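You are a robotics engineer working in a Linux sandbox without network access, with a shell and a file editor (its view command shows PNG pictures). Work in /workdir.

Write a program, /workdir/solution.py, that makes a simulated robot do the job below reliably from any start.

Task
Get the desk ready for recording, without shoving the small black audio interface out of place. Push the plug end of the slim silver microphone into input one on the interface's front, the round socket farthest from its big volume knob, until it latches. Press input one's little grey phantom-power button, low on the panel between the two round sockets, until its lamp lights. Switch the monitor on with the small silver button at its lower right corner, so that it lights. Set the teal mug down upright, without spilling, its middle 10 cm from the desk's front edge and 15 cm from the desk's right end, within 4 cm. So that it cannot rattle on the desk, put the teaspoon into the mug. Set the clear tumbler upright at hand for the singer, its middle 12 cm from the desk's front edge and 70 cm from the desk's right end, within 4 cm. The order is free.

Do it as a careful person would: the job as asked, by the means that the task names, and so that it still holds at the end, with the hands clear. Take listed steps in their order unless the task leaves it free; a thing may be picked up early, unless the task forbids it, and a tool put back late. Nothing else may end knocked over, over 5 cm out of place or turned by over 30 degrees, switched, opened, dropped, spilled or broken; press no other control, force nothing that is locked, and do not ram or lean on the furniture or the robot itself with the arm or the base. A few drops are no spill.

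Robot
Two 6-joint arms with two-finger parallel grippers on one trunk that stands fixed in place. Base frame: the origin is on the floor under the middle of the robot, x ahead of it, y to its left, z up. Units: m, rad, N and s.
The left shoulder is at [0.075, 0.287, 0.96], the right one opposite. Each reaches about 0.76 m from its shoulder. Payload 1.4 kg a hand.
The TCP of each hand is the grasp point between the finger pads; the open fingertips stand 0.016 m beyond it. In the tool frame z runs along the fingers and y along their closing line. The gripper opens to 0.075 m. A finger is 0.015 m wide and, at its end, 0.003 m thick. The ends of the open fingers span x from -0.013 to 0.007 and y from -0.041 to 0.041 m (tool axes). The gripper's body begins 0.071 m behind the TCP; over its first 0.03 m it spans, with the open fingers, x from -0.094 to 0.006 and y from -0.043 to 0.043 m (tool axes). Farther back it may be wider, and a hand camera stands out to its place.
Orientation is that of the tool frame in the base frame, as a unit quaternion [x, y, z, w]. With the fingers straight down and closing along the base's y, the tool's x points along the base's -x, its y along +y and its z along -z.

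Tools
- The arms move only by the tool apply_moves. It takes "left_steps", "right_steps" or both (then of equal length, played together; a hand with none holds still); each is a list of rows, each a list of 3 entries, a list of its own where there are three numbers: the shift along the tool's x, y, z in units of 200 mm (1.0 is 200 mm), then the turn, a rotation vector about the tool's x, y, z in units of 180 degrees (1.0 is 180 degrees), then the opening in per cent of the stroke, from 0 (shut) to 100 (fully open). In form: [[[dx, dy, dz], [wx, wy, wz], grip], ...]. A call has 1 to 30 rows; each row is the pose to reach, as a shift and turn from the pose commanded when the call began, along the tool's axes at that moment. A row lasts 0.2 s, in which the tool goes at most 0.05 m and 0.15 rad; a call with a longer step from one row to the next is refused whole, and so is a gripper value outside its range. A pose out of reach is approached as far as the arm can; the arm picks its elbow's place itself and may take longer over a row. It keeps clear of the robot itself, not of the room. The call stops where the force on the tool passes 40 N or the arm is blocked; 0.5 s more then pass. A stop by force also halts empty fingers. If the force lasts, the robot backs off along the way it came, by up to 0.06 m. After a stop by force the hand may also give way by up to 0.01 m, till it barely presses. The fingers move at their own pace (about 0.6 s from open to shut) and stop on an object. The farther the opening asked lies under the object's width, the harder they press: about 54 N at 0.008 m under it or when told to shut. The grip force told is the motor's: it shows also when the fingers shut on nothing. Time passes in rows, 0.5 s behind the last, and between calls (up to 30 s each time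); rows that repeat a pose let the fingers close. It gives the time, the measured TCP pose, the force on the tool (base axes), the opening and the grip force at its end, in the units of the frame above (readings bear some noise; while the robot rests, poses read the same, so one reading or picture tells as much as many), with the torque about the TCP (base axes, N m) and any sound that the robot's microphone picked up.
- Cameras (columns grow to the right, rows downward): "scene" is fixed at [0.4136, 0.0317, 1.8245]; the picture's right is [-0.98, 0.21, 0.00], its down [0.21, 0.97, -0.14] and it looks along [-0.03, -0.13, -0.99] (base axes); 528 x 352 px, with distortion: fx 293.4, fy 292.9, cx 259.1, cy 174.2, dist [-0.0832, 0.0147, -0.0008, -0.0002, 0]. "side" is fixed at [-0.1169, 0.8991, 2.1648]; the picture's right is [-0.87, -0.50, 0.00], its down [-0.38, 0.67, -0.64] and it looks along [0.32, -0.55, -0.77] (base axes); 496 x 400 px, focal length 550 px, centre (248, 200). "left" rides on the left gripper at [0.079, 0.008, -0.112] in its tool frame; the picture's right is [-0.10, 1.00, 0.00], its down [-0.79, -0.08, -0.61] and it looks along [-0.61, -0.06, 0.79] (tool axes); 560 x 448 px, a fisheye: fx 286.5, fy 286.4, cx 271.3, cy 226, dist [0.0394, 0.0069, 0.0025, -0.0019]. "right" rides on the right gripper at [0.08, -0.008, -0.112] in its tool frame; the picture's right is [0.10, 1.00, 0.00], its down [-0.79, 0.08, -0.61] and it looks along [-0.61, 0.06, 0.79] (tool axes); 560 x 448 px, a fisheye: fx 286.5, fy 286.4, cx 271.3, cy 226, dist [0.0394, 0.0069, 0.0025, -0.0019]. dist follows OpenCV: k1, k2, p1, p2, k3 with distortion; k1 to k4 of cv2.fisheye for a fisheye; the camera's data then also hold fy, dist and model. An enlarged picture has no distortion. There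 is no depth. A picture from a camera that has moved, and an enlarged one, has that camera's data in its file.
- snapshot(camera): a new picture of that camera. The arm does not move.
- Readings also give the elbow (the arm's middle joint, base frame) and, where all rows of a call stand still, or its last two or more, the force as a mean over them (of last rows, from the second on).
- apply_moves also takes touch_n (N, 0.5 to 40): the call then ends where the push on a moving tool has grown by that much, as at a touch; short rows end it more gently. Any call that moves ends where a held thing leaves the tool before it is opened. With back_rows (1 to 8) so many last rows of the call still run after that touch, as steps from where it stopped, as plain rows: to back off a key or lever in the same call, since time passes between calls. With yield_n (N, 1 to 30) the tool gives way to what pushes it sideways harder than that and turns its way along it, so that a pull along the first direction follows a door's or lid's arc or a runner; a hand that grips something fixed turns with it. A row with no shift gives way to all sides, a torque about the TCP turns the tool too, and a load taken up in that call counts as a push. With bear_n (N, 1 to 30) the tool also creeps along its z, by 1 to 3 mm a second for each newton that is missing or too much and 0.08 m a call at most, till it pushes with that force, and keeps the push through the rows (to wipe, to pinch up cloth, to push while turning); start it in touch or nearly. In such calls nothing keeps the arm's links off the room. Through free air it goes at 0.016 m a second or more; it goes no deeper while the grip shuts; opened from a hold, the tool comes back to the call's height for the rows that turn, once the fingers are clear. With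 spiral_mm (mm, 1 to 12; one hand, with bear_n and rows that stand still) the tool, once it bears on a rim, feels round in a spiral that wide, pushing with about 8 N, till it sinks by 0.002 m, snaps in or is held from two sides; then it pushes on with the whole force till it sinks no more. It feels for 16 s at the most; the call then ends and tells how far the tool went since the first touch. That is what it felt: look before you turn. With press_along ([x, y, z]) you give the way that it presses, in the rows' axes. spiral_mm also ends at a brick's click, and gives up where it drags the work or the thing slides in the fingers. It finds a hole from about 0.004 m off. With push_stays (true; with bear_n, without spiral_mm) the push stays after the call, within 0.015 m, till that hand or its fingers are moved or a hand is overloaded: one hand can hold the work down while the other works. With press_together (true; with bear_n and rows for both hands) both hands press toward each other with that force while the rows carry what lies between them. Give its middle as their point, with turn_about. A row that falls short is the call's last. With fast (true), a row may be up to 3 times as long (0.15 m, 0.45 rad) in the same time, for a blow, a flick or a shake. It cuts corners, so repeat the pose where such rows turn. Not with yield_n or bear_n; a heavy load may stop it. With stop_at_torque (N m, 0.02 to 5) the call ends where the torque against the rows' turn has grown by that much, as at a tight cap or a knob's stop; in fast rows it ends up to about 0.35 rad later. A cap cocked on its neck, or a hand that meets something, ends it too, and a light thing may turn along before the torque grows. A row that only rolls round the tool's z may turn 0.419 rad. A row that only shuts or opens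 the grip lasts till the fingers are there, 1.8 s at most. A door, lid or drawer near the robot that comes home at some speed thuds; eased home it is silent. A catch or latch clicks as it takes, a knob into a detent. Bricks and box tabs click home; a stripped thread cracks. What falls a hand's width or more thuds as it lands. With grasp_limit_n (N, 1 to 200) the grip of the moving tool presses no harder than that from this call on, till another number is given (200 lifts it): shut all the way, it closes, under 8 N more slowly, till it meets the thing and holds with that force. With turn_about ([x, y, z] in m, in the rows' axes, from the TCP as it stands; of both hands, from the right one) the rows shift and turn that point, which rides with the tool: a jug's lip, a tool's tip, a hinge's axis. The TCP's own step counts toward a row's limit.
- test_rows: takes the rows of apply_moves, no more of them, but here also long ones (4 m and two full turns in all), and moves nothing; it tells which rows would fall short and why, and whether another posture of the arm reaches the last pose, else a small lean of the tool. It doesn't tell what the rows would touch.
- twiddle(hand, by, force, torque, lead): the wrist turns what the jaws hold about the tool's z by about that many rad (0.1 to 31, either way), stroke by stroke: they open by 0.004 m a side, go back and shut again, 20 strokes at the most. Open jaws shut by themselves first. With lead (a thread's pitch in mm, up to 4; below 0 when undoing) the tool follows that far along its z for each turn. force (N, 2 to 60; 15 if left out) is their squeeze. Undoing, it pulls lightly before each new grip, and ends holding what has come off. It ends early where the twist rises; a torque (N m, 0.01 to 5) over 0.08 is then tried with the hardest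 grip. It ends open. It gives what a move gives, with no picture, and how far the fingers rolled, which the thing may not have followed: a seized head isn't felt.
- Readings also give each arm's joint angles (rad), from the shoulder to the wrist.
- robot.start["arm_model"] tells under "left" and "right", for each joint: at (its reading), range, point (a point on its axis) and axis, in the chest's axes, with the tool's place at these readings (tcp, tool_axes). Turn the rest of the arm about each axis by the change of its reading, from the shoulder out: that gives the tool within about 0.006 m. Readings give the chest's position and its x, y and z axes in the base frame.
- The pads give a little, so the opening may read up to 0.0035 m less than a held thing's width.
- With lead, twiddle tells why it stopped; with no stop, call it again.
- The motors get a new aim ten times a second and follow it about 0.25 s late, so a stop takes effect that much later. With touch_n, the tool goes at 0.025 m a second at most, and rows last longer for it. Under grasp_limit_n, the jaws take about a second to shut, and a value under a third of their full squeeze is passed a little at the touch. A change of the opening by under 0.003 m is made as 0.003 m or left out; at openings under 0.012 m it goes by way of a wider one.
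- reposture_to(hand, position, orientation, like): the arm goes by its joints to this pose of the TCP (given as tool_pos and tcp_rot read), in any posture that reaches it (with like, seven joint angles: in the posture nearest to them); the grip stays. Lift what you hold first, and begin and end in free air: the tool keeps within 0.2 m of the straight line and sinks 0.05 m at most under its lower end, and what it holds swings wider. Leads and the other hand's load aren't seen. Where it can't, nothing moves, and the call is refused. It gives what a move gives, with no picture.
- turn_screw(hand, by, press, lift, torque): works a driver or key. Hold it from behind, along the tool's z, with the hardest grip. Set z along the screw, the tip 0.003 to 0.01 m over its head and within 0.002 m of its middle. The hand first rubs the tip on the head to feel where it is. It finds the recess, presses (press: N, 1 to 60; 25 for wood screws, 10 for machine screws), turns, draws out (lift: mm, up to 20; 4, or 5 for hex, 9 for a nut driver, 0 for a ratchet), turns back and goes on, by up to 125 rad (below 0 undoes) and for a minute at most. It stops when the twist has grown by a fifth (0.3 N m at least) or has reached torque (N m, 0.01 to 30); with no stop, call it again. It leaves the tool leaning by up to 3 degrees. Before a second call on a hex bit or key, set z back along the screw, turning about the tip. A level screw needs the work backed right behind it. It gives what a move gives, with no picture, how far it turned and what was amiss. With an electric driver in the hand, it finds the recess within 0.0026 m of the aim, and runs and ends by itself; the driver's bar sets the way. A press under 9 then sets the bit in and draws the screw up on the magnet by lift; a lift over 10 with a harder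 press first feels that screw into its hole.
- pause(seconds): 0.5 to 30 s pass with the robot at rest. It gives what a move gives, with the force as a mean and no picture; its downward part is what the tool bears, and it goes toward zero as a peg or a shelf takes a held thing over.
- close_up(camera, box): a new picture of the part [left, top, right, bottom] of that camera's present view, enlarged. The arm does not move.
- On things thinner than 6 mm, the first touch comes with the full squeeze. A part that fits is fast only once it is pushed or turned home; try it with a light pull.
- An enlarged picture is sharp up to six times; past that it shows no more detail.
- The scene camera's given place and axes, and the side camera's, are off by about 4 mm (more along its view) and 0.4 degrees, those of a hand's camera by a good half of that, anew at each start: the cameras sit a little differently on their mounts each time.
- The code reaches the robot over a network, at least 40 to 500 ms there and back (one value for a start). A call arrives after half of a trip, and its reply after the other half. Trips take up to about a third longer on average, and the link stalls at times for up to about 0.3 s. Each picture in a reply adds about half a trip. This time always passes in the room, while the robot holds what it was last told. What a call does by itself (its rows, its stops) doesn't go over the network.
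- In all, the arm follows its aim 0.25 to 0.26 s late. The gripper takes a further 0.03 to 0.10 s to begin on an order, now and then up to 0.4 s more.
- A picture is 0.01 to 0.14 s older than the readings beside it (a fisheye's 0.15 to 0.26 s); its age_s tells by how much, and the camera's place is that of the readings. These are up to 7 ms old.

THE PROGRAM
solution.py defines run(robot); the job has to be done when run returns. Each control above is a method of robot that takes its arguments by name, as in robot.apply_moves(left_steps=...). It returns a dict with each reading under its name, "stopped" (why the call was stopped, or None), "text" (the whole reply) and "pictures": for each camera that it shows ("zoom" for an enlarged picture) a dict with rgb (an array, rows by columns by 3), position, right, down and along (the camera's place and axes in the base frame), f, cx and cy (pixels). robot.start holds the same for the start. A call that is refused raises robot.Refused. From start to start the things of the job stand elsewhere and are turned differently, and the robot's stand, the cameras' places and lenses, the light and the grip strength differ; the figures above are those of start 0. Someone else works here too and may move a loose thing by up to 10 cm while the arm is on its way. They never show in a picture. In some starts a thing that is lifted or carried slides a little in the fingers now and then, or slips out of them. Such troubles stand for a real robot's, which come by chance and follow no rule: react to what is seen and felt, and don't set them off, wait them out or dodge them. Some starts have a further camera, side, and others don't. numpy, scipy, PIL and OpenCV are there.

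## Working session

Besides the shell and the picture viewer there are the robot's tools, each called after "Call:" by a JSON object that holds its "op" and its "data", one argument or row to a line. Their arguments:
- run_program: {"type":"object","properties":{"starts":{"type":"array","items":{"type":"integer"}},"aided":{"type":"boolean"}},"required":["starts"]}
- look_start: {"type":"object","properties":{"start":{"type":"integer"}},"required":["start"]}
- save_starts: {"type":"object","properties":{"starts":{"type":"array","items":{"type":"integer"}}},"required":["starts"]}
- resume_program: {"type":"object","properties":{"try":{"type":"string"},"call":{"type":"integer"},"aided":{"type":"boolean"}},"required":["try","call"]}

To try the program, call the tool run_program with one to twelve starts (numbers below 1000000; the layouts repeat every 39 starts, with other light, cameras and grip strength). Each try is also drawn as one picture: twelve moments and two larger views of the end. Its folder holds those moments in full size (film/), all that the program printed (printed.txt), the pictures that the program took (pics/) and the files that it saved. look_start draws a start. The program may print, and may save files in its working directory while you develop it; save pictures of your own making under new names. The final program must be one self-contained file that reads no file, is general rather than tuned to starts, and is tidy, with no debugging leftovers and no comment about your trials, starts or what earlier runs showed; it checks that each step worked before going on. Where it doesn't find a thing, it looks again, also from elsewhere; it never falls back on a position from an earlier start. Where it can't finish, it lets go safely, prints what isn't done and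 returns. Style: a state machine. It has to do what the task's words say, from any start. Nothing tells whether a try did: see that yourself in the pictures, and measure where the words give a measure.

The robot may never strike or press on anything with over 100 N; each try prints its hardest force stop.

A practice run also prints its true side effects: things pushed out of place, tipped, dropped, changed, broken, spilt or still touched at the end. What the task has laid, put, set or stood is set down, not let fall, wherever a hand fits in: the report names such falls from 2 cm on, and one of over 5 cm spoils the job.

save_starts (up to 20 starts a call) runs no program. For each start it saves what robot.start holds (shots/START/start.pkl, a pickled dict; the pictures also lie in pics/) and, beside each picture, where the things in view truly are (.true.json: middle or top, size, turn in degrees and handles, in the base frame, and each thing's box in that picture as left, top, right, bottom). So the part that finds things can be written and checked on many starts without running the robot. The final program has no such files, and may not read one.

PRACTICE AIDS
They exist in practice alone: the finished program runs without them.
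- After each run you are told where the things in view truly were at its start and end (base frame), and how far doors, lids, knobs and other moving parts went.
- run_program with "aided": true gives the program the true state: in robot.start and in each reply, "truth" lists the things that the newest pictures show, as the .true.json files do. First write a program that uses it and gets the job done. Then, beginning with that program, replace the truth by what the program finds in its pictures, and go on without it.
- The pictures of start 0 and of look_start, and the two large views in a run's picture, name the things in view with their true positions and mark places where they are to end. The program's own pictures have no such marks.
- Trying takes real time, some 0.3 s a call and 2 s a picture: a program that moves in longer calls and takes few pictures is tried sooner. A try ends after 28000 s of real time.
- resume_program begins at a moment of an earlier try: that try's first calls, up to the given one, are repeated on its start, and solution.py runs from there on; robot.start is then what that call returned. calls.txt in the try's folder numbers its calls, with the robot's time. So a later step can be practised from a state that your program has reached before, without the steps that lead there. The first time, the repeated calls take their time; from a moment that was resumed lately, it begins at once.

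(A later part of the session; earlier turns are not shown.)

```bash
        for arm in self.rig.arms.values():
            if arm.holds:
                arm.grip(arm.width + 0.02)
        return self.look

    def look(self):
        """Find the interface and everything that is still loose."""
        self.clear_away()
        things = [INTERFACE, MUG, TUMBLER] + [SPOON] * (not self.desk.spoon_in_mug()) + [MIC] * (not self.plugged)
        survey(self.rig, self.desk, things)
        if self.desk.corner is None:
            raise Setback("the desk's edges are not in sight")
        return self.choose

    def choose(self):
        for state, _ in self.parts():
            if self.tries[state] < MOST_TRIES:
                self.tries[state] += 1
                return state
        return self.finish

    def make_room(self, possible, why):
        found = plan_making_room(self.rig, self.desk, possible)
        if found is None:
            raise Setback(why)
        move_vessel(self.rig, self.desk, *found)
        return self.look

    def put_spoon_in_mug(self):
        rig, desk = self.rig, self.desk
        if SPOON not in desk.places:
            return self.check_spoon
        plan = plan_dipping(rig, desk)
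        if plan:
            dip_spoon(rig, desk, plan)
            return self.check_spoon
        plan = not dipping_grip(desk, rig.right, desk.places[SPOON]) and plan_turning(rig, desk)
        if plan:
            turn_spoon(rig, desk, plan)
            return self.look
        return self.make_room(lambda then: plan_dipping(rig, then) or plan_turning(rig, then),
                              "the hands cannot get at the teaspoon")

    def check_spoon(self):
        if not look_into_mug(self.rig, self.desk):
            raise Setback("the teaspoon is not seen in the mug")
        return self.look

    def set_vessel(self, vessel):
        plan = plan_move(self.rig, self.desk, vessel, self.desk.goal(vessel))
        if plan is None:
            raise Setback(f"there is no way to take {vessel.name} to its place")
        move_vessel(self.rig, self.desk, vessel, plan)

    def set_mug(self):
        self.set_vessel(MUG)
        return self.check_spoon if self.desk.spoon_in_mug() else self.look

    def set_tumbler(self):
        self.set_vessel(TUMBLER)
        return self.look

    def fetch_microphone(self):
        """Bring the microphone to where the left hand can take it straight to the socket."""
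        rig, desk = self.rig, self.desk
        plan = plan_shifting(rig, desk)
        if plan:
            shift_microphone(rig, desk, plan)
            return self.look
        return self.make_room(lambda then: ready_to_plug(then, rig.left, then.place(MIC)) or plan_shifting(rig, then),
                              "the hands cannot get at the microphone")

    def microphone_ready(self):
        return MIC in self.desk.places and ready_to_plug(self.desk, self.rig.left, self.desk.places[MIC])

    def switch_phantom_on(self):
        rig, desk = self.rig, self.desk
        if not self.plugged and MIC in desk.places and not self.microphone_ready() and self.tries[self.switch_phantom_on] < 3:
            return self.fetch_microphone
        if phantom_fingering(desk, rig.left) is None:
            return self.make_room(lambda then: phantom_fingering(then, rig.left),
                                  "the hand cannot get at the phantom-power button")
        if not rig.right.pressing:
            steady_interface(rig, desk)
        rig.heard = ""
        try:
            press_phantom(rig, desk)
        finally:
            self.phantom_on = rig.heard.count("click") % 2 == 1
        return self.choose

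    def plug_in(self):
        if not self.microphone_ready():
            self.clear_away()
            return self.fetch_microphone
        if not self.rig.right.pressing:
            steady_interface(self.rig, self.desk)
        plug_microphone(self.rig, self.desk)
        self.plugged = True
        return self.look

    def switch_monitor_on(self):
        self.clear_away()
        self.monitor_on = switch_monitor_on(self.rig, self.desk)
        return self.look

    def finish(self):
        with suppress(Setback):
            self.clear_away()
        wanting = [text for _, text in self.parts()]
        print("Not done: " + "; ".join(wanting) + "." if wanting else "The desk is ready for recording.")
        return None
E
cat > src/90_run.py <<'E'


def run(robot):
    Job(robot).run()
E
cat > dev/main.py <<'E'
def main(robot): Job(robot).run()
E
python3 - <<'E'
p='/workdir/dev/logger.py'; s=open(p).read()
s=s.replace("    _NOTES.append(f\"#{len","    if isinstance(a[0],str) and a[0]=='corner' and 'desk front' in _L.T: X,Y,_=_L.T['desk front']['top']; a=a+('err',(a[2].p[:2]-[X-0.13,Y-0.67])*1e3)\n    _NOTES.append(f\"#{len")
open(p,'w').write(s)
E
tools/mk.sh dev/main.py; python3 -m pyflakes solution.py 2>/dev/null | head; cat > dev/p2.py <<'E'
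exec(open('dev/p1.py').read().split("if __name__")[0])
for s in range(39):
    rig,desk=setup(s); t=time.time(); L=rig.left; o=[]
    p=plan_dipping(rig,desk)
    if not p:
        q=plan_turning(rig,desk); o.append('turn' if q else 'NOTURN'); desk.places[SPOON]=q[2]; p=plan_dipping(rig,desk)
    o.append('dip' if p else 'NODIP'); desk.places[SPOON]=dipped(desk.places[MUG],p[2])
    m=plan_move(rig,desk,MUG,desk.goal(MUG)); o.append(m and (m[0].side[0],tilt(m[1])[0],round((m[3][0].p-(desk.places[MUG]@m[1]).p)[2]*1e3))); desk.places[MUG]=m[2]; del desk.places[SPOON]
    if not ready_to_plug(desk,L,desk.places[MIC]):
        q=plan_shifting(rig,desk); o.append(q and ('shift',tilt(q[1])[0],((q[2].p-desk.places[MIC].p)[:2]*1e3).round())); 
        if q: desk.places[MIC]=q[2]
    o.append('ph' if phantom_fingering(desk,L) else 'NOPH'); desk.places[MIC]=plug_pose(desk.panel(),SEATED)
    m=plan_move(rig,desk,TUMBLER,desk.goal(TUMBLER)); o.append(m and (m[0].side[0],tilt(m[1])[0],round((m[3][0].p-(desk.places[TUMBLER]@m[1]).p)[2]*1e3)))
    print(s,*o,round(time.time()-t,1),end=' | ')
E
python3 dev/p2.py | tr -d "(),'"
```

```text
0 turn dip r 22 15 ph l 22 15 1.1 | 1 dip r 22 15 ph l 22 15 0.1 | 2 dip r 22 15 ph l 22 15 0.1 | 3 dip r 22 15 ph l 22 15 0.1 | 4 dip r 22 15 ph l 22 15 0.1 | 5 dip r 22 15 ph l 22 15 0.1 | 6 turn dip r 22 15 ph l 22 15 1.6 | 7 dip r 22 15 ph l 22 15 0.1 | 8 dip r 22 15 ph l 22 15 0.1 | 9 turn dip r 22 15 shift 10 array[48.  0.] ph l 22 15 0.8 | 10 turn dip r 22 15 None ph l 22 15 1.1 | 11 turn dip r 22 15 ph l 22 15 1.3 | 12 dip r 22 15 ph l 22 15 0.1 | 13 turn dip r 22 15 ph l 22 15 1.2 | 14 turn dip r 22 15 shift 10 array[48.  0.] ph l 22 15 1.4 | 15 dip r 22 15 ph l 22 15 0.1 | 16 dip r 22 15 ph l 22 15 0.1 | 17 dip r 22 15 ph l 22 15 0.1 | 18 turn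 dip r 22 15 ph l 22 15 1.3 | 19 dip r 22 15 ph l 22 15 0.1 | 20 dip r 22 15 shift 10 array[48.  0.] ph l 22 15 0.5 | 21 dip r 22 15 shift 10 array[ 48. -20.] ph l 22 15 0.3 | 22 dip r 22 15 ph l 22 15 0.1 | 23 dip r 22 15 ph l 22 15 0.1 | 24 turn dip r 22 15 ph l 22 15 1.4 | 25 dip r 22 15 ph l 22 15 0.1 | 26 dip r 22 15 ph l 22 15 0.1 | 27 dip r 22 15 ph l 22 15 0.1 | 28 dip r 22 15 ph l 22 15 0.1 | 29 dip r 22 15 ph l 22 15 0.1 | 30 dip r 22 15 ph l 22 15 0.1 | 31 dip r 22 15 ph l 22 15 0.1 | 32 turn dip r 22 15 shift 10 array[48.  0.] ph l 22 15 1.7 | 33 turn dip r 22 15 ph l 22 15 1.3 | 34 turn dip r 22 15 ph l 22 15 1.7 | 35 dip r 22 15 shift 10 array[48.  0.] ph l 22 15 0.5 | 36 turn dip r 22 15 ph l 22 15 1.4 | 37 dip r 22 15 ph l 22 15 0.1 | 38 dip r 22 15 ph l 22 15 0.1 | 
```

```bash
cd /workdir && ls && wc -l src/*.py dev/*.py && cat tools/mk.sh && cat src/10_geometry.py src/20_arm.py
```

```text
__pycache__
dev
pics
runs
shots
solution.py
src
start0
tools
view
   145 src/10_geometry.py
   329 src/20_arm.py
   183 src/30_faces.py
    37 src/32_fingers.py
    80 src/34_outlines.py
   294 src/36_things.py
    66 src/40_desk.py
    94 src/45_survey.py
   150 src/50_carrying.py
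   155 src/55_spoon.py
   107 src/60_buttons.py
   188 src/65_plugging.py
   167 src/80_job.py
     4 src/90_run.py
    23 dev/a2.py
    12 dev/a3.py
    16 dev/a4.py
    12 dev/a5.py
    19 dev/aims.py
    86 dev/c1.py
   135 dev/core.py
    18 dev/e1.py
    42 dev/e10.py
    24 dev/e11.py
    47 dev/e12.py
    72 dev/e13.py
    14 dev/e14.py
    25 dev/e15.py
    16 dev/e16.py
     8 dev/e17.py
     9 dev/e18.py
    18 dev/e19.py
    23 dev/e2.py
     6 dev/e20.py
    30 dev/e3.py
    37 dev/e4.py
    28 dev/e5.py
    19 dev/e6.py
    66 dev/e7.py
    35 dev/e8.py
    19 dev/e9.py
    62 dev/env.py
    23 dev/f1.py
     6 dev/f2.py
     9 dev/f3.py
    12 dev/f4.py
    18 dev/ft.py
    10 dev/ft2.py
    16 dev/ft3.py
    17 dev/jl.py
    21 dev/lay.py
    61 dev/logger.py
     7 dev/m1.py
     1 dev/main.py
    19 dev/mon.py
    11 dev/mt.py
     9 dev/o1.py
    15 dev/o2.py
    19 dev/p1.py
    14 dev/p2.py
    25 dev/pan0.py
    52 dev/pan1.py
    61 dev/pan2.py
    11 dev/pm.py
    14 dev/pt.py
    19 dev/reach.py
    17 dev/reach2.py
     9 dev/s1.py
     9 dev/s2.py
     9 dev/s3.py
     4 dev/t.py
  3438 total
#!/bin/bash
# mk.sh dev/eN.py : builds an exploration solution.py
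cd /workdir; cat src/[1-8]*.py dev/logger.py "$@" > solution.py; python3 -m py_compile solution.py
import re
from collections import Counter
from contextlib import suppress
from itertools import islice, product

import cv2
import numpy as np
from scipy.optimize import least_squares
from scipy.spatial.transform import Rotation

# ---------------------------------------------------------------- geometry

EX, EY, EZ = np.eye(3)
DEGREE = np.pi / 180
DESK_HEIGHT = 0.728


def unit(v):
    v = np.asarray(v, float)
    return v / np.maximum(np.linalg.norm(v, axis=-1, keepdims=True), 1e-12)


def turn(vector):
    """Rotation matrix of a rotation vector."""
    return cv2.Rodrigues(np.asarray(vector, float))[0]


def turn_of(matrix):
    """Rotation vector of a rotation matrix."""
    return Rotation.from_matrix(matrix).as_rotvec()


def squared_up(matrix):
    u, _, vt = np.linalg.svd(matrix)
    return u @ vt


def heading(angle):
    return np.array([np.cos(angle), np.sin(angle), 0.0])


def bearing(v):
    return float(np.arctan2(v[1], v[0]))


def wrap(angle):
    return (angle + np.pi) % (2 * np.pi) - np.pi


def flat_distance(a, b):
    return float(np.hypot(a[0] - b[0], a[1] - b[1]))


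def tool_turn(yaw, pitch, roll=0.0):
    """Fingers down, leant forward by pitch, swung by yaw and rolled about their length."""
    return turn(EZ * yaw) @ turn(-EY * pitch) @ np.diag([-1.0, 1.0, -1.0]) @ turn(EZ * roll)


class Pose:
    """A rigid transform: place p and axes R (as columns)."""

    def __init__(self, p, R):
        self.p, self.R = np.array(p, float), np.array(R, float)

    def __call__(self, points):
        return np.asarray(points, float) @ self.R.T + self.p

    def __matmul__(self, other):
        return Pose(self(other.p), self.R @ other.R)

    def inverse(self):
        return Pose(-self.p @ self.R, self.R.T)

    def shifted(self, shift):
        return Pose(self.p + shift, self.R)

    def nudged(self, change):
        """Shifted by change[:3] and turned about its own origin by change[3:], in outer axes."""
        return Pose(self.p + change[:3], turn(change[3:]) @ self.R)

    def toward(self, other, share):
        swing = turn_of(other.R @ self.R.T)
        return self.nudged(np.r_[other.p - self.p, swing] * share)

    def gap(self, other):
        """Distance and angle to another pose."""
        return np.linalg.norm(other.p - self.p), np.linalg.norm(turn_of(other.R @ self.R.T))


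class Picture:
    """A picture with its camera; place, if given, replaces the camera's stated place."""

    def __init__(self, data, place=None):
        axes = squared_up(np.array([data["right"], data["down"], data["along"]], float).T)
        self.pose = Pose(data["position"] if place is None else place, axes)
        self.rgb = np.ascontiguousarray(data["rgb"])
        self.size = np.array(self.rgb.shape[1::-1])
        self.focal = np.array([data["f"], data.get("fy", data["f"])], float)
        self.centre = np.array([data["cx"], data["cy"]], float) - 0.5
        self.model, self.dist = data.get("model"), data.get("dist")

    def _distort(self, q):
        if self.model == "fisheye":
            r = np.hypot(q[..., 0], q[..., 1]) + 1e-12
            t = np.arctan2(r, q[..., 2])
            bend = np.polyval(np.r_[self.dist[::-1], 1.0], np.minimum(t * t, 2.0))
            return q[..., :2] * (t * bend / r)[..., None]
        xy = q[..., :2] / np.maximum(q[..., 2:], 1e-3)
        if self.model is None:
            return xy
        k1, k2, p1, p2, k3 = self.dist
        x, y = xy[..., 0], xy[..., 1]
        r2 = np.minimum(x * x + y * y, 2.0)
        gain = 1 + r2 * (k1 + r2 * (k2 + r2 * k3))
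        return np.stack([x * gain + 2 * p1 * x * y + p2 * (r2 + 2 * x * x),
                         y * gain + 2 * p2 * x * y + p1 * (r2 + 2 * y * y)], -1)

    def pixel(self, points):
        q = (np.asarray(points, float) - self.pose.p) @ self.pose.R
        return self._distort(q) * self.focal + self.centre

    def ray(self, pixels):
        want = (np.asarray(pixels, float) - self.centre) / self.focal
        guess = want.copy()
        for _ in range(12):
            r = np.linalg.norm(guess, axis=-1, keepdims=True)
            if self.model == "fisheye":
                q = np.concatenate([guess * np.sinc(r / np.pi), np.cos(r)], -1)
            else:
                q = np.concatenate([guess, np.ones_like(r)], -1)
            guess = guess + want - self._distort(q)
        return unit(q) @ self.pose.R.T

    def on_plane(self, pixels, point, normal=EZ):
        rays = self.ray(pixels)
        return self.pose.p + rays * (np.dot(point - self.pose.p, normal) / (rays @ normal))[..., None]

    def holds(self, pixels, margin=1.0):
        return np.all((pixels >= margin) & (pixels <= self.size - 1 - margin), axis=-1)

    def sample(self, pixels, image=None):
        """The picture's values, or another layer's, at a 2-D array of pixels."""
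        pixels = np.asarray(pixels, np.float32)
        return cv2.remap(self.rgb if image is None else image, pixels[..., 0], pixels[..., 1],
                         cv2.INTER_LINEAR, borderMode=cv2.BORDER_REPLICATE)


# ---------------------------------------------------------------- arms

JOINTS = [0, 1, 3, 4, 5, 6]
STIFFNESS = np.array([80.0, 80.0, 80.0, 10.0, 10.0, 10.0])       # N m / rad
FRICTION_LAG = np.array([3.0, 13.0, 8.0, 6.0, 6.0, 4.0]) * 1e-3  # rad a sliding joint trails by
STROKE = 0.075
ROW_TIME = 0.2
TRAVEL_HEIGHT = DESK_HEIGHT + 0.15                # over all that stands on the desk's front part
TIP = np.array([0.0, 0.0, 0.016])                 # middle of the shut fingers' ends, in tool axes

# Points on the outside of one finger (y from its inner face) and of the rest of the hand, in tool axes.
BLADE = np.array([[5, 3, 16], [-5, 3, 16], [5, 5, 3], [-16, 5, 3], [5, 8, -9], [-28, 8, -9], [5, 15, -33],
                  [-22, 15, -33], [-50, 10, -33], [5, 30, -65], [-30, 30, -65], [-70, 10, -50], [-94, 10, -65]]) / 1000
HOUSING = np.array([[x, side * y, z] for side in (-1, 1) for x, y, z in (
    (10, 43, -75), (-44, 43, -75), (-97, 43, -75), (10, 15, -75), (-97, 15, -75), (-98, 20, -120),
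    (30, 8, -130), (55, 8, -130), (78, 20, -130), (90, 20, -115), (104, 20, -133),
    (-14, 20, -160), (-76, 20, -160), (-5, 40, -210), (-105, 40, -200), (-44, 62, -200))]) / 1000


class Setback(Exception):
    """A step did not work out; the state machine decides what comes next."""


def hand_shape(opening):
    finger = BLADE + [0, opening / 2, 0]
    return np.vstack([finger, finger * [1, -1, 1], HOUSING])


class Chain:
    """Forward and inverse kinematics of one arm."""

    def __init__(self, model, chest):
        self.rest = np.array(model["at"])[JOINTS]
        self.low, self.high = np.array(model["range"])[JOINTS].T
        self.points = chest(np.array(model["point"])[JOINTS])
        self.axes = unit(np.array(model["axis"])[JOINTS]) @ chest.R.T
        self.tool = chest @ Pose(model["tcp"], squared_up(np.array(model["tool_axes"]).T))
        self.base = self.points[0]

    def links(self, q):
        """The tool's pose, and a point on and the direction of each joint's axis."""
        R, t, points, axes = np.eye(3), np.zeros(3), [], []
        for point, axis, angle in zip(self.points, self.axes, q - self.rest):
            points.append(R @ point + t)
            axes.append(R @ axis)
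            R = R @ turn(axis * angle)
            t = points[-1] - R @ point
        return Pose(t, R) @ self.tool, np.array(points), np.array(axes)

    def forward(self, q):
        return self.links(q)[0]

    def give(self, q, force, at):
        """How far the joints' aims must lead for the tool to push with force at a point."""
        _, points, axes = self.links(q)
        return np.cross(axes, at - points) @ force / STIFFNESS

    def nearest(self, pose, seed=None, margin=0.0, lever=0.2):
        """The joint angles that come nearest to a pose, and by how much they miss it; lever (m) weighs the turn."""
        if seed is None:
            swing = (bearing(pose.p - self.base) - bearing(self.tool.p - self.base)) * self.axes[0, 2]
            seed = np.array([self.rest[0] + swing, 0.6, 1.5, 0.5, 1.57, 0.0])
        low, high = self.low + margin, self.high - margin
        q = np.clip(seed, low, high)
        for _ in range(40):
            tool, points, axes = self.links(q)
            miss = np.r_[pose.p - tool.p, lever * turn_of(pose.R @ tool.R.T)]
            jac = np.vstack([np.cross(axes, tool.p - points).T, lever * axes.T])
            for _ in range(2):
                step = np.linalg.solve(jac.T @ jac + 1e-5 * np.eye(6), jac.T @ miss)
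                jac[:, ((q <= low) & (step < 0)) | ((q >= high) & (step > 0))] = 0
            if np.abs(step).max() < 2e-5:
                break
            q = np.clip(q + step * min(1.0, 0.4 / np.abs(step).max()), low, high)
        return q, np.linalg.norm(miss)

    def solve(self, pose, seed=None, margin=0.0):
        """Joint angles for a pose, or None where the arm cannot take it."""
        q, miss = self.nearest(pose, seed, margin)
        return q if miss < 0.001 else None


class Arm:
    """One arm. It keeps track of the commanded pose, which the soft joints trail."""

    def __init__(self, rig, side):
        self.rig, self.side = rig, side
        self.sign = 1.0 if side == "left" else -1.0
        start = rig.reply
        chest = Pose(start["chest position"], squared_up(np.array(start["chest axes"]).T))
        self.chain = Chain(start["arm_model"][side], chest)
        self.aim = self.pose
        self.opening = self.width
        self.sliding = np.zeros(6)          # the way each joint last slid
        self.free_lead = np.zeros(6)        # the joints' lead when the hand last hung free
        self.pressing = False
        self.mount = self.pose.inverse() @ Picture(start["pictures"][side]).pose
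        self.rest_pose = Pose([0.0, self.sign * 0.62, 1.0], tool_turn(self.sign * 120 * DEGREE, 0))

    def reading(self, name):
        return self.rig.reply[f"{self.side}_{name}"]

    @property
    def pose(self):
        return Pose(self.reading("tool_pos"), Rotation.from_quat(self.reading("tcp_rot")).as_matrix())

    @property
    def width(self):
        return float(self.reading("gripper_width"))

    @property
    def holds(self):
        """Whether the fingers were told to shut and have something between them."""
        return self.opening == 0 and self.width > 0.0025

    @property
    def joints(self):
        read = np.array(self.reading("joint angles"))[JOINTS]
        solved = self.chain.solve(self.pose, read)
        return read if solved is None or np.abs(solved - read).max() > 0.02 else solved

    def outward(self, point):
        """The direction from the shoulder to a point, as an angle."""
        return bearing(point - self.chain.base)

    def meets_body(self, pose):
        """Whether the hand would come too near the shoulder, or the beam that bears both arms."""
        x, y, z = (pose(HOUSING) - self.chain.base).T
        shoulder = x ** 2 + y ** 2 + np.maximum(z - 0.06, 0) ** 2 < 0.08 ** 2
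        beam = (np.hypot(x - 0.01, z + 0.084) < 0.104) & (self.sign * y < 0.13)
        return bool(np.any(shoulder | beam))

    def reaches(self, *poses):
        """Whether the arm can take all these poses with some room left in every joint."""
        q = None
        for pose in poses:
            q = None if self.meets_body(pose) else self.chain.solve(pose, q, margin=0.07)
            if q is None:
                return False
        return True

    def solve(self, pose, seed=None):
        q = self.chain.solve(pose, self.joints if seed is None else seed)
        if q is None:
            q = self.chain.solve(pose)
        if q is None:
            raise Setback(f"the {self.side} arm cannot reach {np.round(pose.p, 2)}")
        return q

    def aimed_joints(self):
        return self.chain.nearest(self.aim, self.joints)[0]

    def lead(self):
        """How far the joints' aims lie ahead of the joints."""
        return self.aimed_joints() - self.joints

    def play(self, poses, **options):
        """Command one pose a row."""
        before = self.joints
        for first in range(0, len(poses), 30):
            chunk = poses[first:first + 30]
            back = self.aim.inverse()
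            grip = float(np.clip(100 * self.opening / STROKE, 0, 100))
            rows = [[(step.p / 0.2).tolist(), (turn_of(step.R) / np.pi).tolist(), grip]
                    for step in (back @ pose for pose in chunk)]
            reply = self.rig.call("apply_moves", **{f"{self.side}_steps": rows}, **options)
            short = re.search(r"out of reach.*?row (\d+)", reply["text"])
            self.aim = chunk[int(short[1]) - 1 if short else -1]
            if reply["stopped"]:
                for arm in self.rig.arms.values():
                    arm.aim, arm.pressing = arm.pose, False
            if reply["stopped"] or short:
                self.sliding = np.zeros(6)
                raise Setback(f"the {self.side} arm stopped early: {reply['stopped'] or 'out of reach'}")
        moved = self.joints - before
        self.sliding = np.where(np.abs(moved) > 0.003, np.sign(moved), self.sliding)

    def glide(self, *path, speed=0.15, spin=0.55, rest=0):
        """Straight lines from the commanded pose through these, easing in and out."""
        path = [self.aim, *path]
        times = [max(d / speed, a / spin) for d, a in (u.gap(v) for u, v in zip(path, path[1:]))]
        clock = np.r_[0.0, np.cumsum(np.maximum(times, 1e-6))]
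        ramp = 2 if clock[-1] > 3 * ROW_TIME else 0
        pace = np.convolve(np.ones(int(np.ceil(clock[-1] / ROW_TIME))), np.ones(ramp + 1))
        poses = []
        for place in np.interp(np.cumsum(pace) / pace.sum() * clock[-1], clock, np.arange(len(path))):
            i = min(int(place), len(path) - 2)
            poses.append(path[i].toward(path[i + 1], place - i))
        self.play(poses + poses[-1:] * rest)

    def joint_path(self, start, end):
        count = int(np.abs(end - start).max() / 0.08) + 1
        inner = self.chain.low + 0.003, self.chain.high - 0.003
        return [self.chain.forward(np.clip(start + (end - start) * (i + 1) / count, *inner)) for i in range(count)]

    def aim_joints(self, q, **pace):
        self.glide(*self.joint_path(self.aimed_joints(), q), **pace)

    def column(self, q, rise):
        """Joint angles on the way straight up; the wrist gives where it cannot keep its turn."""
        start, way = self.chain.forward(q), [q]
        for height in np.linspace(0, rise, int(rise / 0.02) + 2)[1:]:
            way.append(self.chain.nearest(start.shifted(height * EZ), way[-1], margin=0.01, lever=0.04)[0])
        return way

    def travel(self, goal, load=np.zeros((0, 3)), speed=0.22):
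        """Straight up, across above the things on the desk, and straight down; load is points in tool axes."""
        shape = np.vstack([hand_shape(self.opening), load])
        ends = self.aimed_joints(), self.solve(goal, self.chain.nearest(goal)[0])
        rises = [TRAVEL_HEIGHT - self.chain.forward(q)(shape)[:, 2].min() for q in ends]
        for extra in np.arange(0, 0.13, 0.03):
            up, down = (self.column(q, max(rise + extra, 0)) for q, rise in zip(ends, rises))
            across = self.joint_path(up[-1], down[-1])
            if all(pose(shape)[:, 2].min() > TRAVEL_HEIGHT - 0.01 and not self.meets_body(pose) for pose in across):
                break
        if rises[0] + extra > 0:
            self.glide(*map(self.chain.forward, up), speed=min(speed, 0.15))
        self.glide(*across, speed=speed)
        self.glide(*map(self.chain.forward, down[::-1]), speed=min(speed, 0.15), rest=1)

    def follow(self, path, **pace):
        """Take the hand itself along a path: the present lead, which bears any load, is kept."""
        q, lead, aims = self.joints, self.lead(), []
        for pose in path:
            q = self.solve(pose, q)
            aims.append(self.chain.forward(np.clip(q + lead, self.chain.low + 0.003, self.chain.high - 0.003)))
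        self.glide(*aims, **pace)

    def step_to(self, pose, speed=0.05, spin=0.4):
        """A short, exact move: the present lead is kept, and friction is allowed for."""
        q = self.joints
        target = self.solve(pose, q)
        way = np.where(np.abs(target - q) > 0.002, np.sign(target - q), self.sliding)
        aim = target + self.lead() + (way - self.sliding) * FRICTION_LAG
        aim = np.clip(aim, self.chain.low + 0.003, self.chain.high - 0.003)
        self.glide(self.chain.forward(aim), speed=speed, spin=spin, rest=1)
        self.sliding = way

    def run_up(self, pose, back):
        """Come to a pose from so far back with all joints sliding, so that friction errs the same each time."""
        q = self.solve(pose)
        way = q - self.solve(pose.shifted(back), q)
        way = np.sign(way) * np.maximum(np.abs(way), 0.012 + 2 * FRICTION_LAG)
        self.glide(self.chain.forward(q + self.free_lead - way), speed=0.06, rest=1)
        self.play([self.chain.forward(q + self.free_lead - way * max(1 - row / 7, 0)) for row in range(1, 9)])

    def poise(self):
        """Note the lead that the hand needs while it touches nothing."""
        self.free_lead = self.lead()

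    def lean(self, force, at, pose=None, speed=0.04):
        """Aim the joints past a pose, or past where they are, so that the tool pushes with force at a point."""
        q = self.joints if pose is None else self.solve(pose)
        self.pressing = bool(np.any(force))
        self.aim_joints(q + self.free_lead + self.chain.give(self.joints, force, at), speed=speed, spin=0.25, rest=2)

    def relax(self):
        self.lean(np.zeros(3), self.pose.p)

    def touch_down(self, depth, step=0.003):
        """Sink until the hand stays behind its command, as it does on something solid."""
        start, height = self.aim, self.pose.p[2]
        self.poise()
        for sunk in np.arange(step, depth + step, step):
            self.glide(start.shifted(-sunk * EZ), speed=0.03, rest=1)
            if self.pose.p[2] - (height - sunk) > 0.004:
                return
        raise Setback(f"the {self.side} hand felt nothing under it")

    def grip(self, opening, **options):
        self.opening = opening
        self.play([self.aim] * 2, **options)

    def park(self):
        """Wait beside the desk, out of the cameras' way, with the commanded pose known anew."""
        if self.aim.gap(self.rest_pose)[0] > 0.001:
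            self.opening = max(self.opening, 0.02)
            self.travel(self.rest_pose)
            self.settle_at(self.rest_pose)

    def settle_at(self, pose):
        orientation = Rotation.from_matrix(pose.R).as_quat()
        self.rig.call("reposture_to", hand=self.side, position=pose.p.tolist(), orientation=orientation.tolist())
        self.aim = pose


class Rig:
    """The robot: its last readings, what it has heard, both arms and the cameras."""

    def __init__(self, robot):
        self.robot, self.reply, self.heard = robot, robot.start, ""
        self.left, self.right = Arm(self, "left"), Arm(self, "right")
        self.arms = {"left": self.left, "right": self.right}

    def call(self, name, **arguments):
        try:
            reply = getattr(self.robot, name)(**arguments)
        except self.robot.Refused as refusal:
            raise Setback(f"{name} was refused: {refusal}") from None
        if "left_tool_pos" in reply:
            self.reply = reply
        self.heard += f"{reply.get('heard', '')} "
        return reply

    def lens(self, camera):
        """A camera as it stands now, for working out where things will show."""
        lens = Picture(self.robot.start["pictures"][camera])
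        if camera in self.arms:
            lens.pose = self.arms[camera].pose @ self.arms[camera].mount
        return lens

    def _picture(self, camera, data):
        return Picture(data, self.lens(camera).pose.p if camera in self.arms else None)

    def snapshot(self, camera):
        return self._picture(camera, self.call("snapshot", camera=camera)["pictures"][camera])

    def close_up(self, camera, points, radius=0.0):
        """An enlarged picture that takes in these points and so much room around them."""
        lens = self.lens(camera)
        around = np.vstack([lens.pose.R.T[:2], -lens.pose.R.T[:2]]) * radius
        pixels = lens.pixel(np.reshape(points, (-1, 1, 3)) + around).reshape(-1, 2)
        low, high = np.maximum(pixels.min(0), 0), np.minimum(pixels.max(0), lens.size)
        if np.any(high - low < 8):
            raise Setback(f"the {camera} camera does not cover {np.round(np.mean(np.atleast_2d(points), 0), 2)}")
        box = [int(v) for v in np.r_[np.floor(low), np.ceil(high)]]
        return self._picture(camera, self.call("close_up", camera=camera, box=box)["pictures"]["zoom"])
```

```bash
cd /workdir && cat src/80_job.py src/90_run.py dev/logger.py dev/main.py
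```

```text
# ---------------------------------------------------------------- the job

MOST_TRIES = 5                                    # at any one part of the job


class Job:
    """The state machine. Each state is a method that gives the next state; a Setback leads to recover."""

    def __init__(self, robot):
        self.rig, self.desk = Rig(robot), Desk()
        self.tries = Counter()
        self.phantom_on = self.plugged = self.monitor_on = False

    def run(self):
        state = self.prepare
        while state is not None:
            note("==", state.__name__)
            try:
                state = state()
            except Setback as setback:
                print(f"{state.__name__}: {setback}")
                note("SETBACK", setback)
                self.tries[self.recover] += 1
                state = self.recover if self.tries[self.recover] <= 5 * MOST_TRIES else self.finish

    def parts(self):
        """The parts of the job that are not done: the state that does each, and what is wanting."""
        known = self.desk.corner is not None
        return [(state, wanting) for state, done, wanting in (
            (self.put_spoon_in_mug, self.desk.spoon_in_mug(), "the teaspoon is not in the mug"),
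            (self.set_mug, known and self.desk.at_goal(MUG), "the mug is not in its place"),
            (self.switch_phantom_on, self.phantom_on, "phantom power is not switched on"),
            (self.plug_in, self.plugged, "the microphone is not plugged in"),
            (self.set_tumbler, known and self.desk.at_goal(TUMBLER), "the tumbler is not in its place"),
            (self.switch_monitor_on, self.monitor_on, "the monitor is not switched on")) if not done]

    def prepare(self):
        for arm in self.rig.arms.values():
            arm.settle_at(arm.pose)
        for arm in self.rig.arms.values():
            arm.park()
            calibrate(self.rig, arm)
        return self.look

    def clear_away(self):
        """Take both hands off the desk, the left one first."""
        for arm in (self.rig.left, self.rig.right):
            if arm.pressing:
                arm.relax()
                arm.glide(arm.aim.shifted(0.04 * EZ), speed=0.06)
            arm.park()

    def recover(self):
        for arm in self.rig.arms.values():
            if arm.holds:
                arm.grip(arm.width + 0.02)
        return self.look

    def look(self):
        """Find the interface and everything that is still loose."""
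        self.clear_away()
        things = [INTERFACE, MUG, TUMBLER] + [SPOON] * (not self.desk.spoon_in_mug()) + [MIC] * (not self.plugged)
        survey(self.rig, self.desk, things)
        if self.desk.corner is None:
            raise Setback("the desk's edges are not in sight")
        return self.choose

    def choose(self):
        for state, _ in self.parts():
            if self.tries[state] < MOST_TRIES:
                self.tries[state] += 1
                return state
        return self.finish

    def make_room(self, possible, why):
        found = plan_making_room(self.rig, self.desk, possible)
        if found is None:
            raise Setback(why)
        move_vessel(self.rig, self.desk, *found)
        return self.look

    def put_spoon_in_mug(self):
        rig, desk = self.rig, self.desk
        if SPOON not in desk.places:
            return self.check_spoon
        plan = plan_dipping(rig, desk)
        if plan:
            dip_spoon(rig, desk, plan)
            return self.check_spoon
        plan = not dipping_grip(desk, rig.right, desk.places[SPOON]) and plan_turning(rig, desk)
        if plan:
            turn_spoon(rig, desk, plan)
            return self.look
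        return self.make_room(lambda then: plan_dipping(rig, then) or plan_turning(rig, then),
                              "the hands cannot get at the teaspoon")

    def check_spoon(self):
        if not look_into_mug(self.rig, self.desk):
            raise Setback("the teaspoon is not seen in the mug")
        return self.look

    def set_vessel(self, vessel):
        plan = plan_move(self.rig, self.desk, vessel, self.desk.goal(vessel))
        if plan is None:
            raise Setback(f"there is no way to take {vessel.name} to its place")
        move_vessel(self.rig, self.desk, vessel, plan)

    def set_mug(self):
        self.set_vessel(MUG)
        return self.check_spoon if self.desk.spoon_in_mug() else self.look

    def set_tumbler(self):
        self.set_vessel(TUMBLER)
        return self.look

    def fetch_microphone(self):
        """Bring the microphone to where the left hand can take it straight to the socket."""
        rig, desk = self.rig, self.desk
        plan = plan_shifting(rig, desk)
        if plan:
            shift_microphone(rig, desk, plan)
            return self.look
        return self.make_room(lambda then: ready_to_plug(then, rig.left, then.place(MIC)) or plan_shifting(rig, then),
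                              "the hands cannot get at the microphone")

    def microphone_ready(self):
        return MIC in self.desk.places and ready_to_plug(self.desk, self.rig.left, self.desk.places[MIC])

    def switch_phantom_on(self):
        rig, desk = self.rig, self.desk
        if not self.plugged and MIC in desk.places and not self.microphone_ready() and self.tries[self.switch_phantom_on] < 3:
            return self.fetch_microphone
        if phantom_fingering(desk, rig.left) is None:
            return self.make_room(lambda then: phantom_fingering(then, rig.left),
                                  "the hand cannot get at the phantom-power button")
        if not rig.right.pressing:
            steady_interface(rig, desk)
        rig.heard = ""
        try:
            press_phantom(rig, desk)
        finally:
            self.phantom_on = rig.heard.count("click") % 2 == 1
        return self.choose

    def plug_in(self):
        if not self.microphone_ready():
            self.clear_away()
            return self.fetch_microphone
        if not self.rig.right.pressing:
            steady_interface(self.rig, self.desk)
        plug_microphone(self.rig, self.desk)
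        self.plugged = True
        return self.look

    def switch_monitor_on(self):
        self.clear_away()
        self.monitor_on = switch_monitor_on(self.rig, self.desk)
        return self.look

    def finish(self):
        with suppress(Setback):
            self.clear_away()
        wanting = [text for _, text in self.parts()]
        print("Not done: " + "; ".join(wanting) + "." if wanting else "The desk is ready for recording.")
        return None


def run(robot):
    Job(robot).run()


import pickle,inspect,traceback,time as _time
_L=None; _NOTES=[]
class _Logged:
    def __init__(s,robot): s._r=robot; s.start=robot.start; s.Refused=robot.Refused; s.log=[('start',{},robot.start)]; s.T={}; s.T.update(truth(robot.start)); s.t=0
    def __getattr__(s,name):
        f=getattr(s._r,name)
        def g(**k):
            try: r=f(**k)
            except s.Refused as e: note('REFUSED',name,str(e)[:200]); s.log.append((name,k,{'refused':str(e)})); raise
            st=[fr.function for fr in inspect.stack(0)[1:9]]
            q=dict(r); q['by']=st; s.T.update(truth(r)); s.t=r.get('time',s.t)
            if name not in('close_up','snapshot'): q.pop('pictures',None)
            s.log.append((name,k,q))
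            if r.get('heard') or r.get('stopped'): note('  !',r.get('heard',''),r.get('stopped') or '',st[2:6])
            return r
        return g
def truth(r): return {t['name']:t for t in r.get('truth',[])}
np.set_printoptions(precision=3, suppress=True, linewidth=200)
D=np.radians
def true_pose(T,th):
    if th is MUG:
        t=T['mug']; h=heading(D(t['yaw'])); return Pose(np.r_[(np.array(t['centre'])-0.019*h)[:2],0.823],turn(EZ*D(t['yaw'])))
    if th is TUMBLER: return Pose(np.r_[T['tumbler']['centre'][:2],0.82],np.eye(3))
    if th is SPOON: return Pose(T['teaspoon']['centre'],turn(EZ*D(T['teaspoon']['yaw'])))
    if th is MIC: return Pose(T['condenser microphone']['centre'],np.eye(3))
    t=T['audio interface']; return Pose(t['centre'],turn(EZ*D(t['yaw']+90)))
_N={'mug':'mug','tum':'tumbler','spoon':'teaspoon','mic':'condenser microphone','box':'audio interface'}
def tr(n):
    t=_L.T.get(_N.get(n,n)) if _L else None
    return t and f"<{n} {t.get('centre')} y{t.get('yaw')} t{t.get('tilt')}>"
def _fmt(a):
    if isinstance(a,Picture): return ''
    if isinstance(a,Thing): return a.name[4:]
    if isinstance(a,Pose): return f"{a.p.round(3)}y{np.degrees(bearing(a.R[:,0])):.0f}"
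    if isinstance(a,np.ndarray): return str(a.round(1) if np.abs(a).max()>1.5 else a.round(4)).replace('  ',' ')
    if isinstance(a,float): return f"{a:.3g}"
    return str(a)
def note(*a):
    if _L is None: return
    if isinstance(a[0],str) and a[0]=='survey' and a[3] is not None:
        try: Q=true_pose(_L.T,a[2]); a=a+('err',(a[3].p-Q.p)[:2]*1e3,round(np.degrees(wrap(bearing(a[3].R[:,0])-bearing(Q.R[:,0])))))
        except KeyError: pass
    if isinstance(a[0],str) and a[0]=='corner' and 'desk front' in _L.T: X,Y,_=_L.T['desk front']['top']; a=a+('err',(a[2].p[:2]-[X-0.13,Y-0.67])*1e3)
    _NOTES.append(f"#{len(_L.log)-1} t{_L.t:.0f} "+' '.join(map(_fmt,a)))
def run(robot):
    global _L
    _L=_Logged(robot); t0=_time.time()
    try: main(_L)
    except Exception: _NOTES.append(traceback.format_exc()); print(_NOTES[-1][-300:])
    finally:
        note('end real',_time.time()-t0,'cpu',_time.process_time())
        pickle.dump(_L.log,open('log.pkl','wb')); open('notes.txt','w').write('\n'.join(_NOTES)+'\n')
def begin(robot,things=None):
    rig=Rig(robot); desk=Desk()
    for a in rig.arms.values(): a.settle_at(a.pose)
    for a in rig.arms.values(): a.park(); calibrate(rig,a)
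    survey(rig,desk,things or (INTERFACE,MUG,TUMBLER,SPOON,MIC))
    if 'desk front' in robot.T: X,Y,_=robot.T['desk front']['top']; note('corner err',(desk.corner.p[:2]-[X-0.13,Y-0.67])*1e3,desk.corner)
    return rig,desk
def main(robot): Job(robot).run()
```

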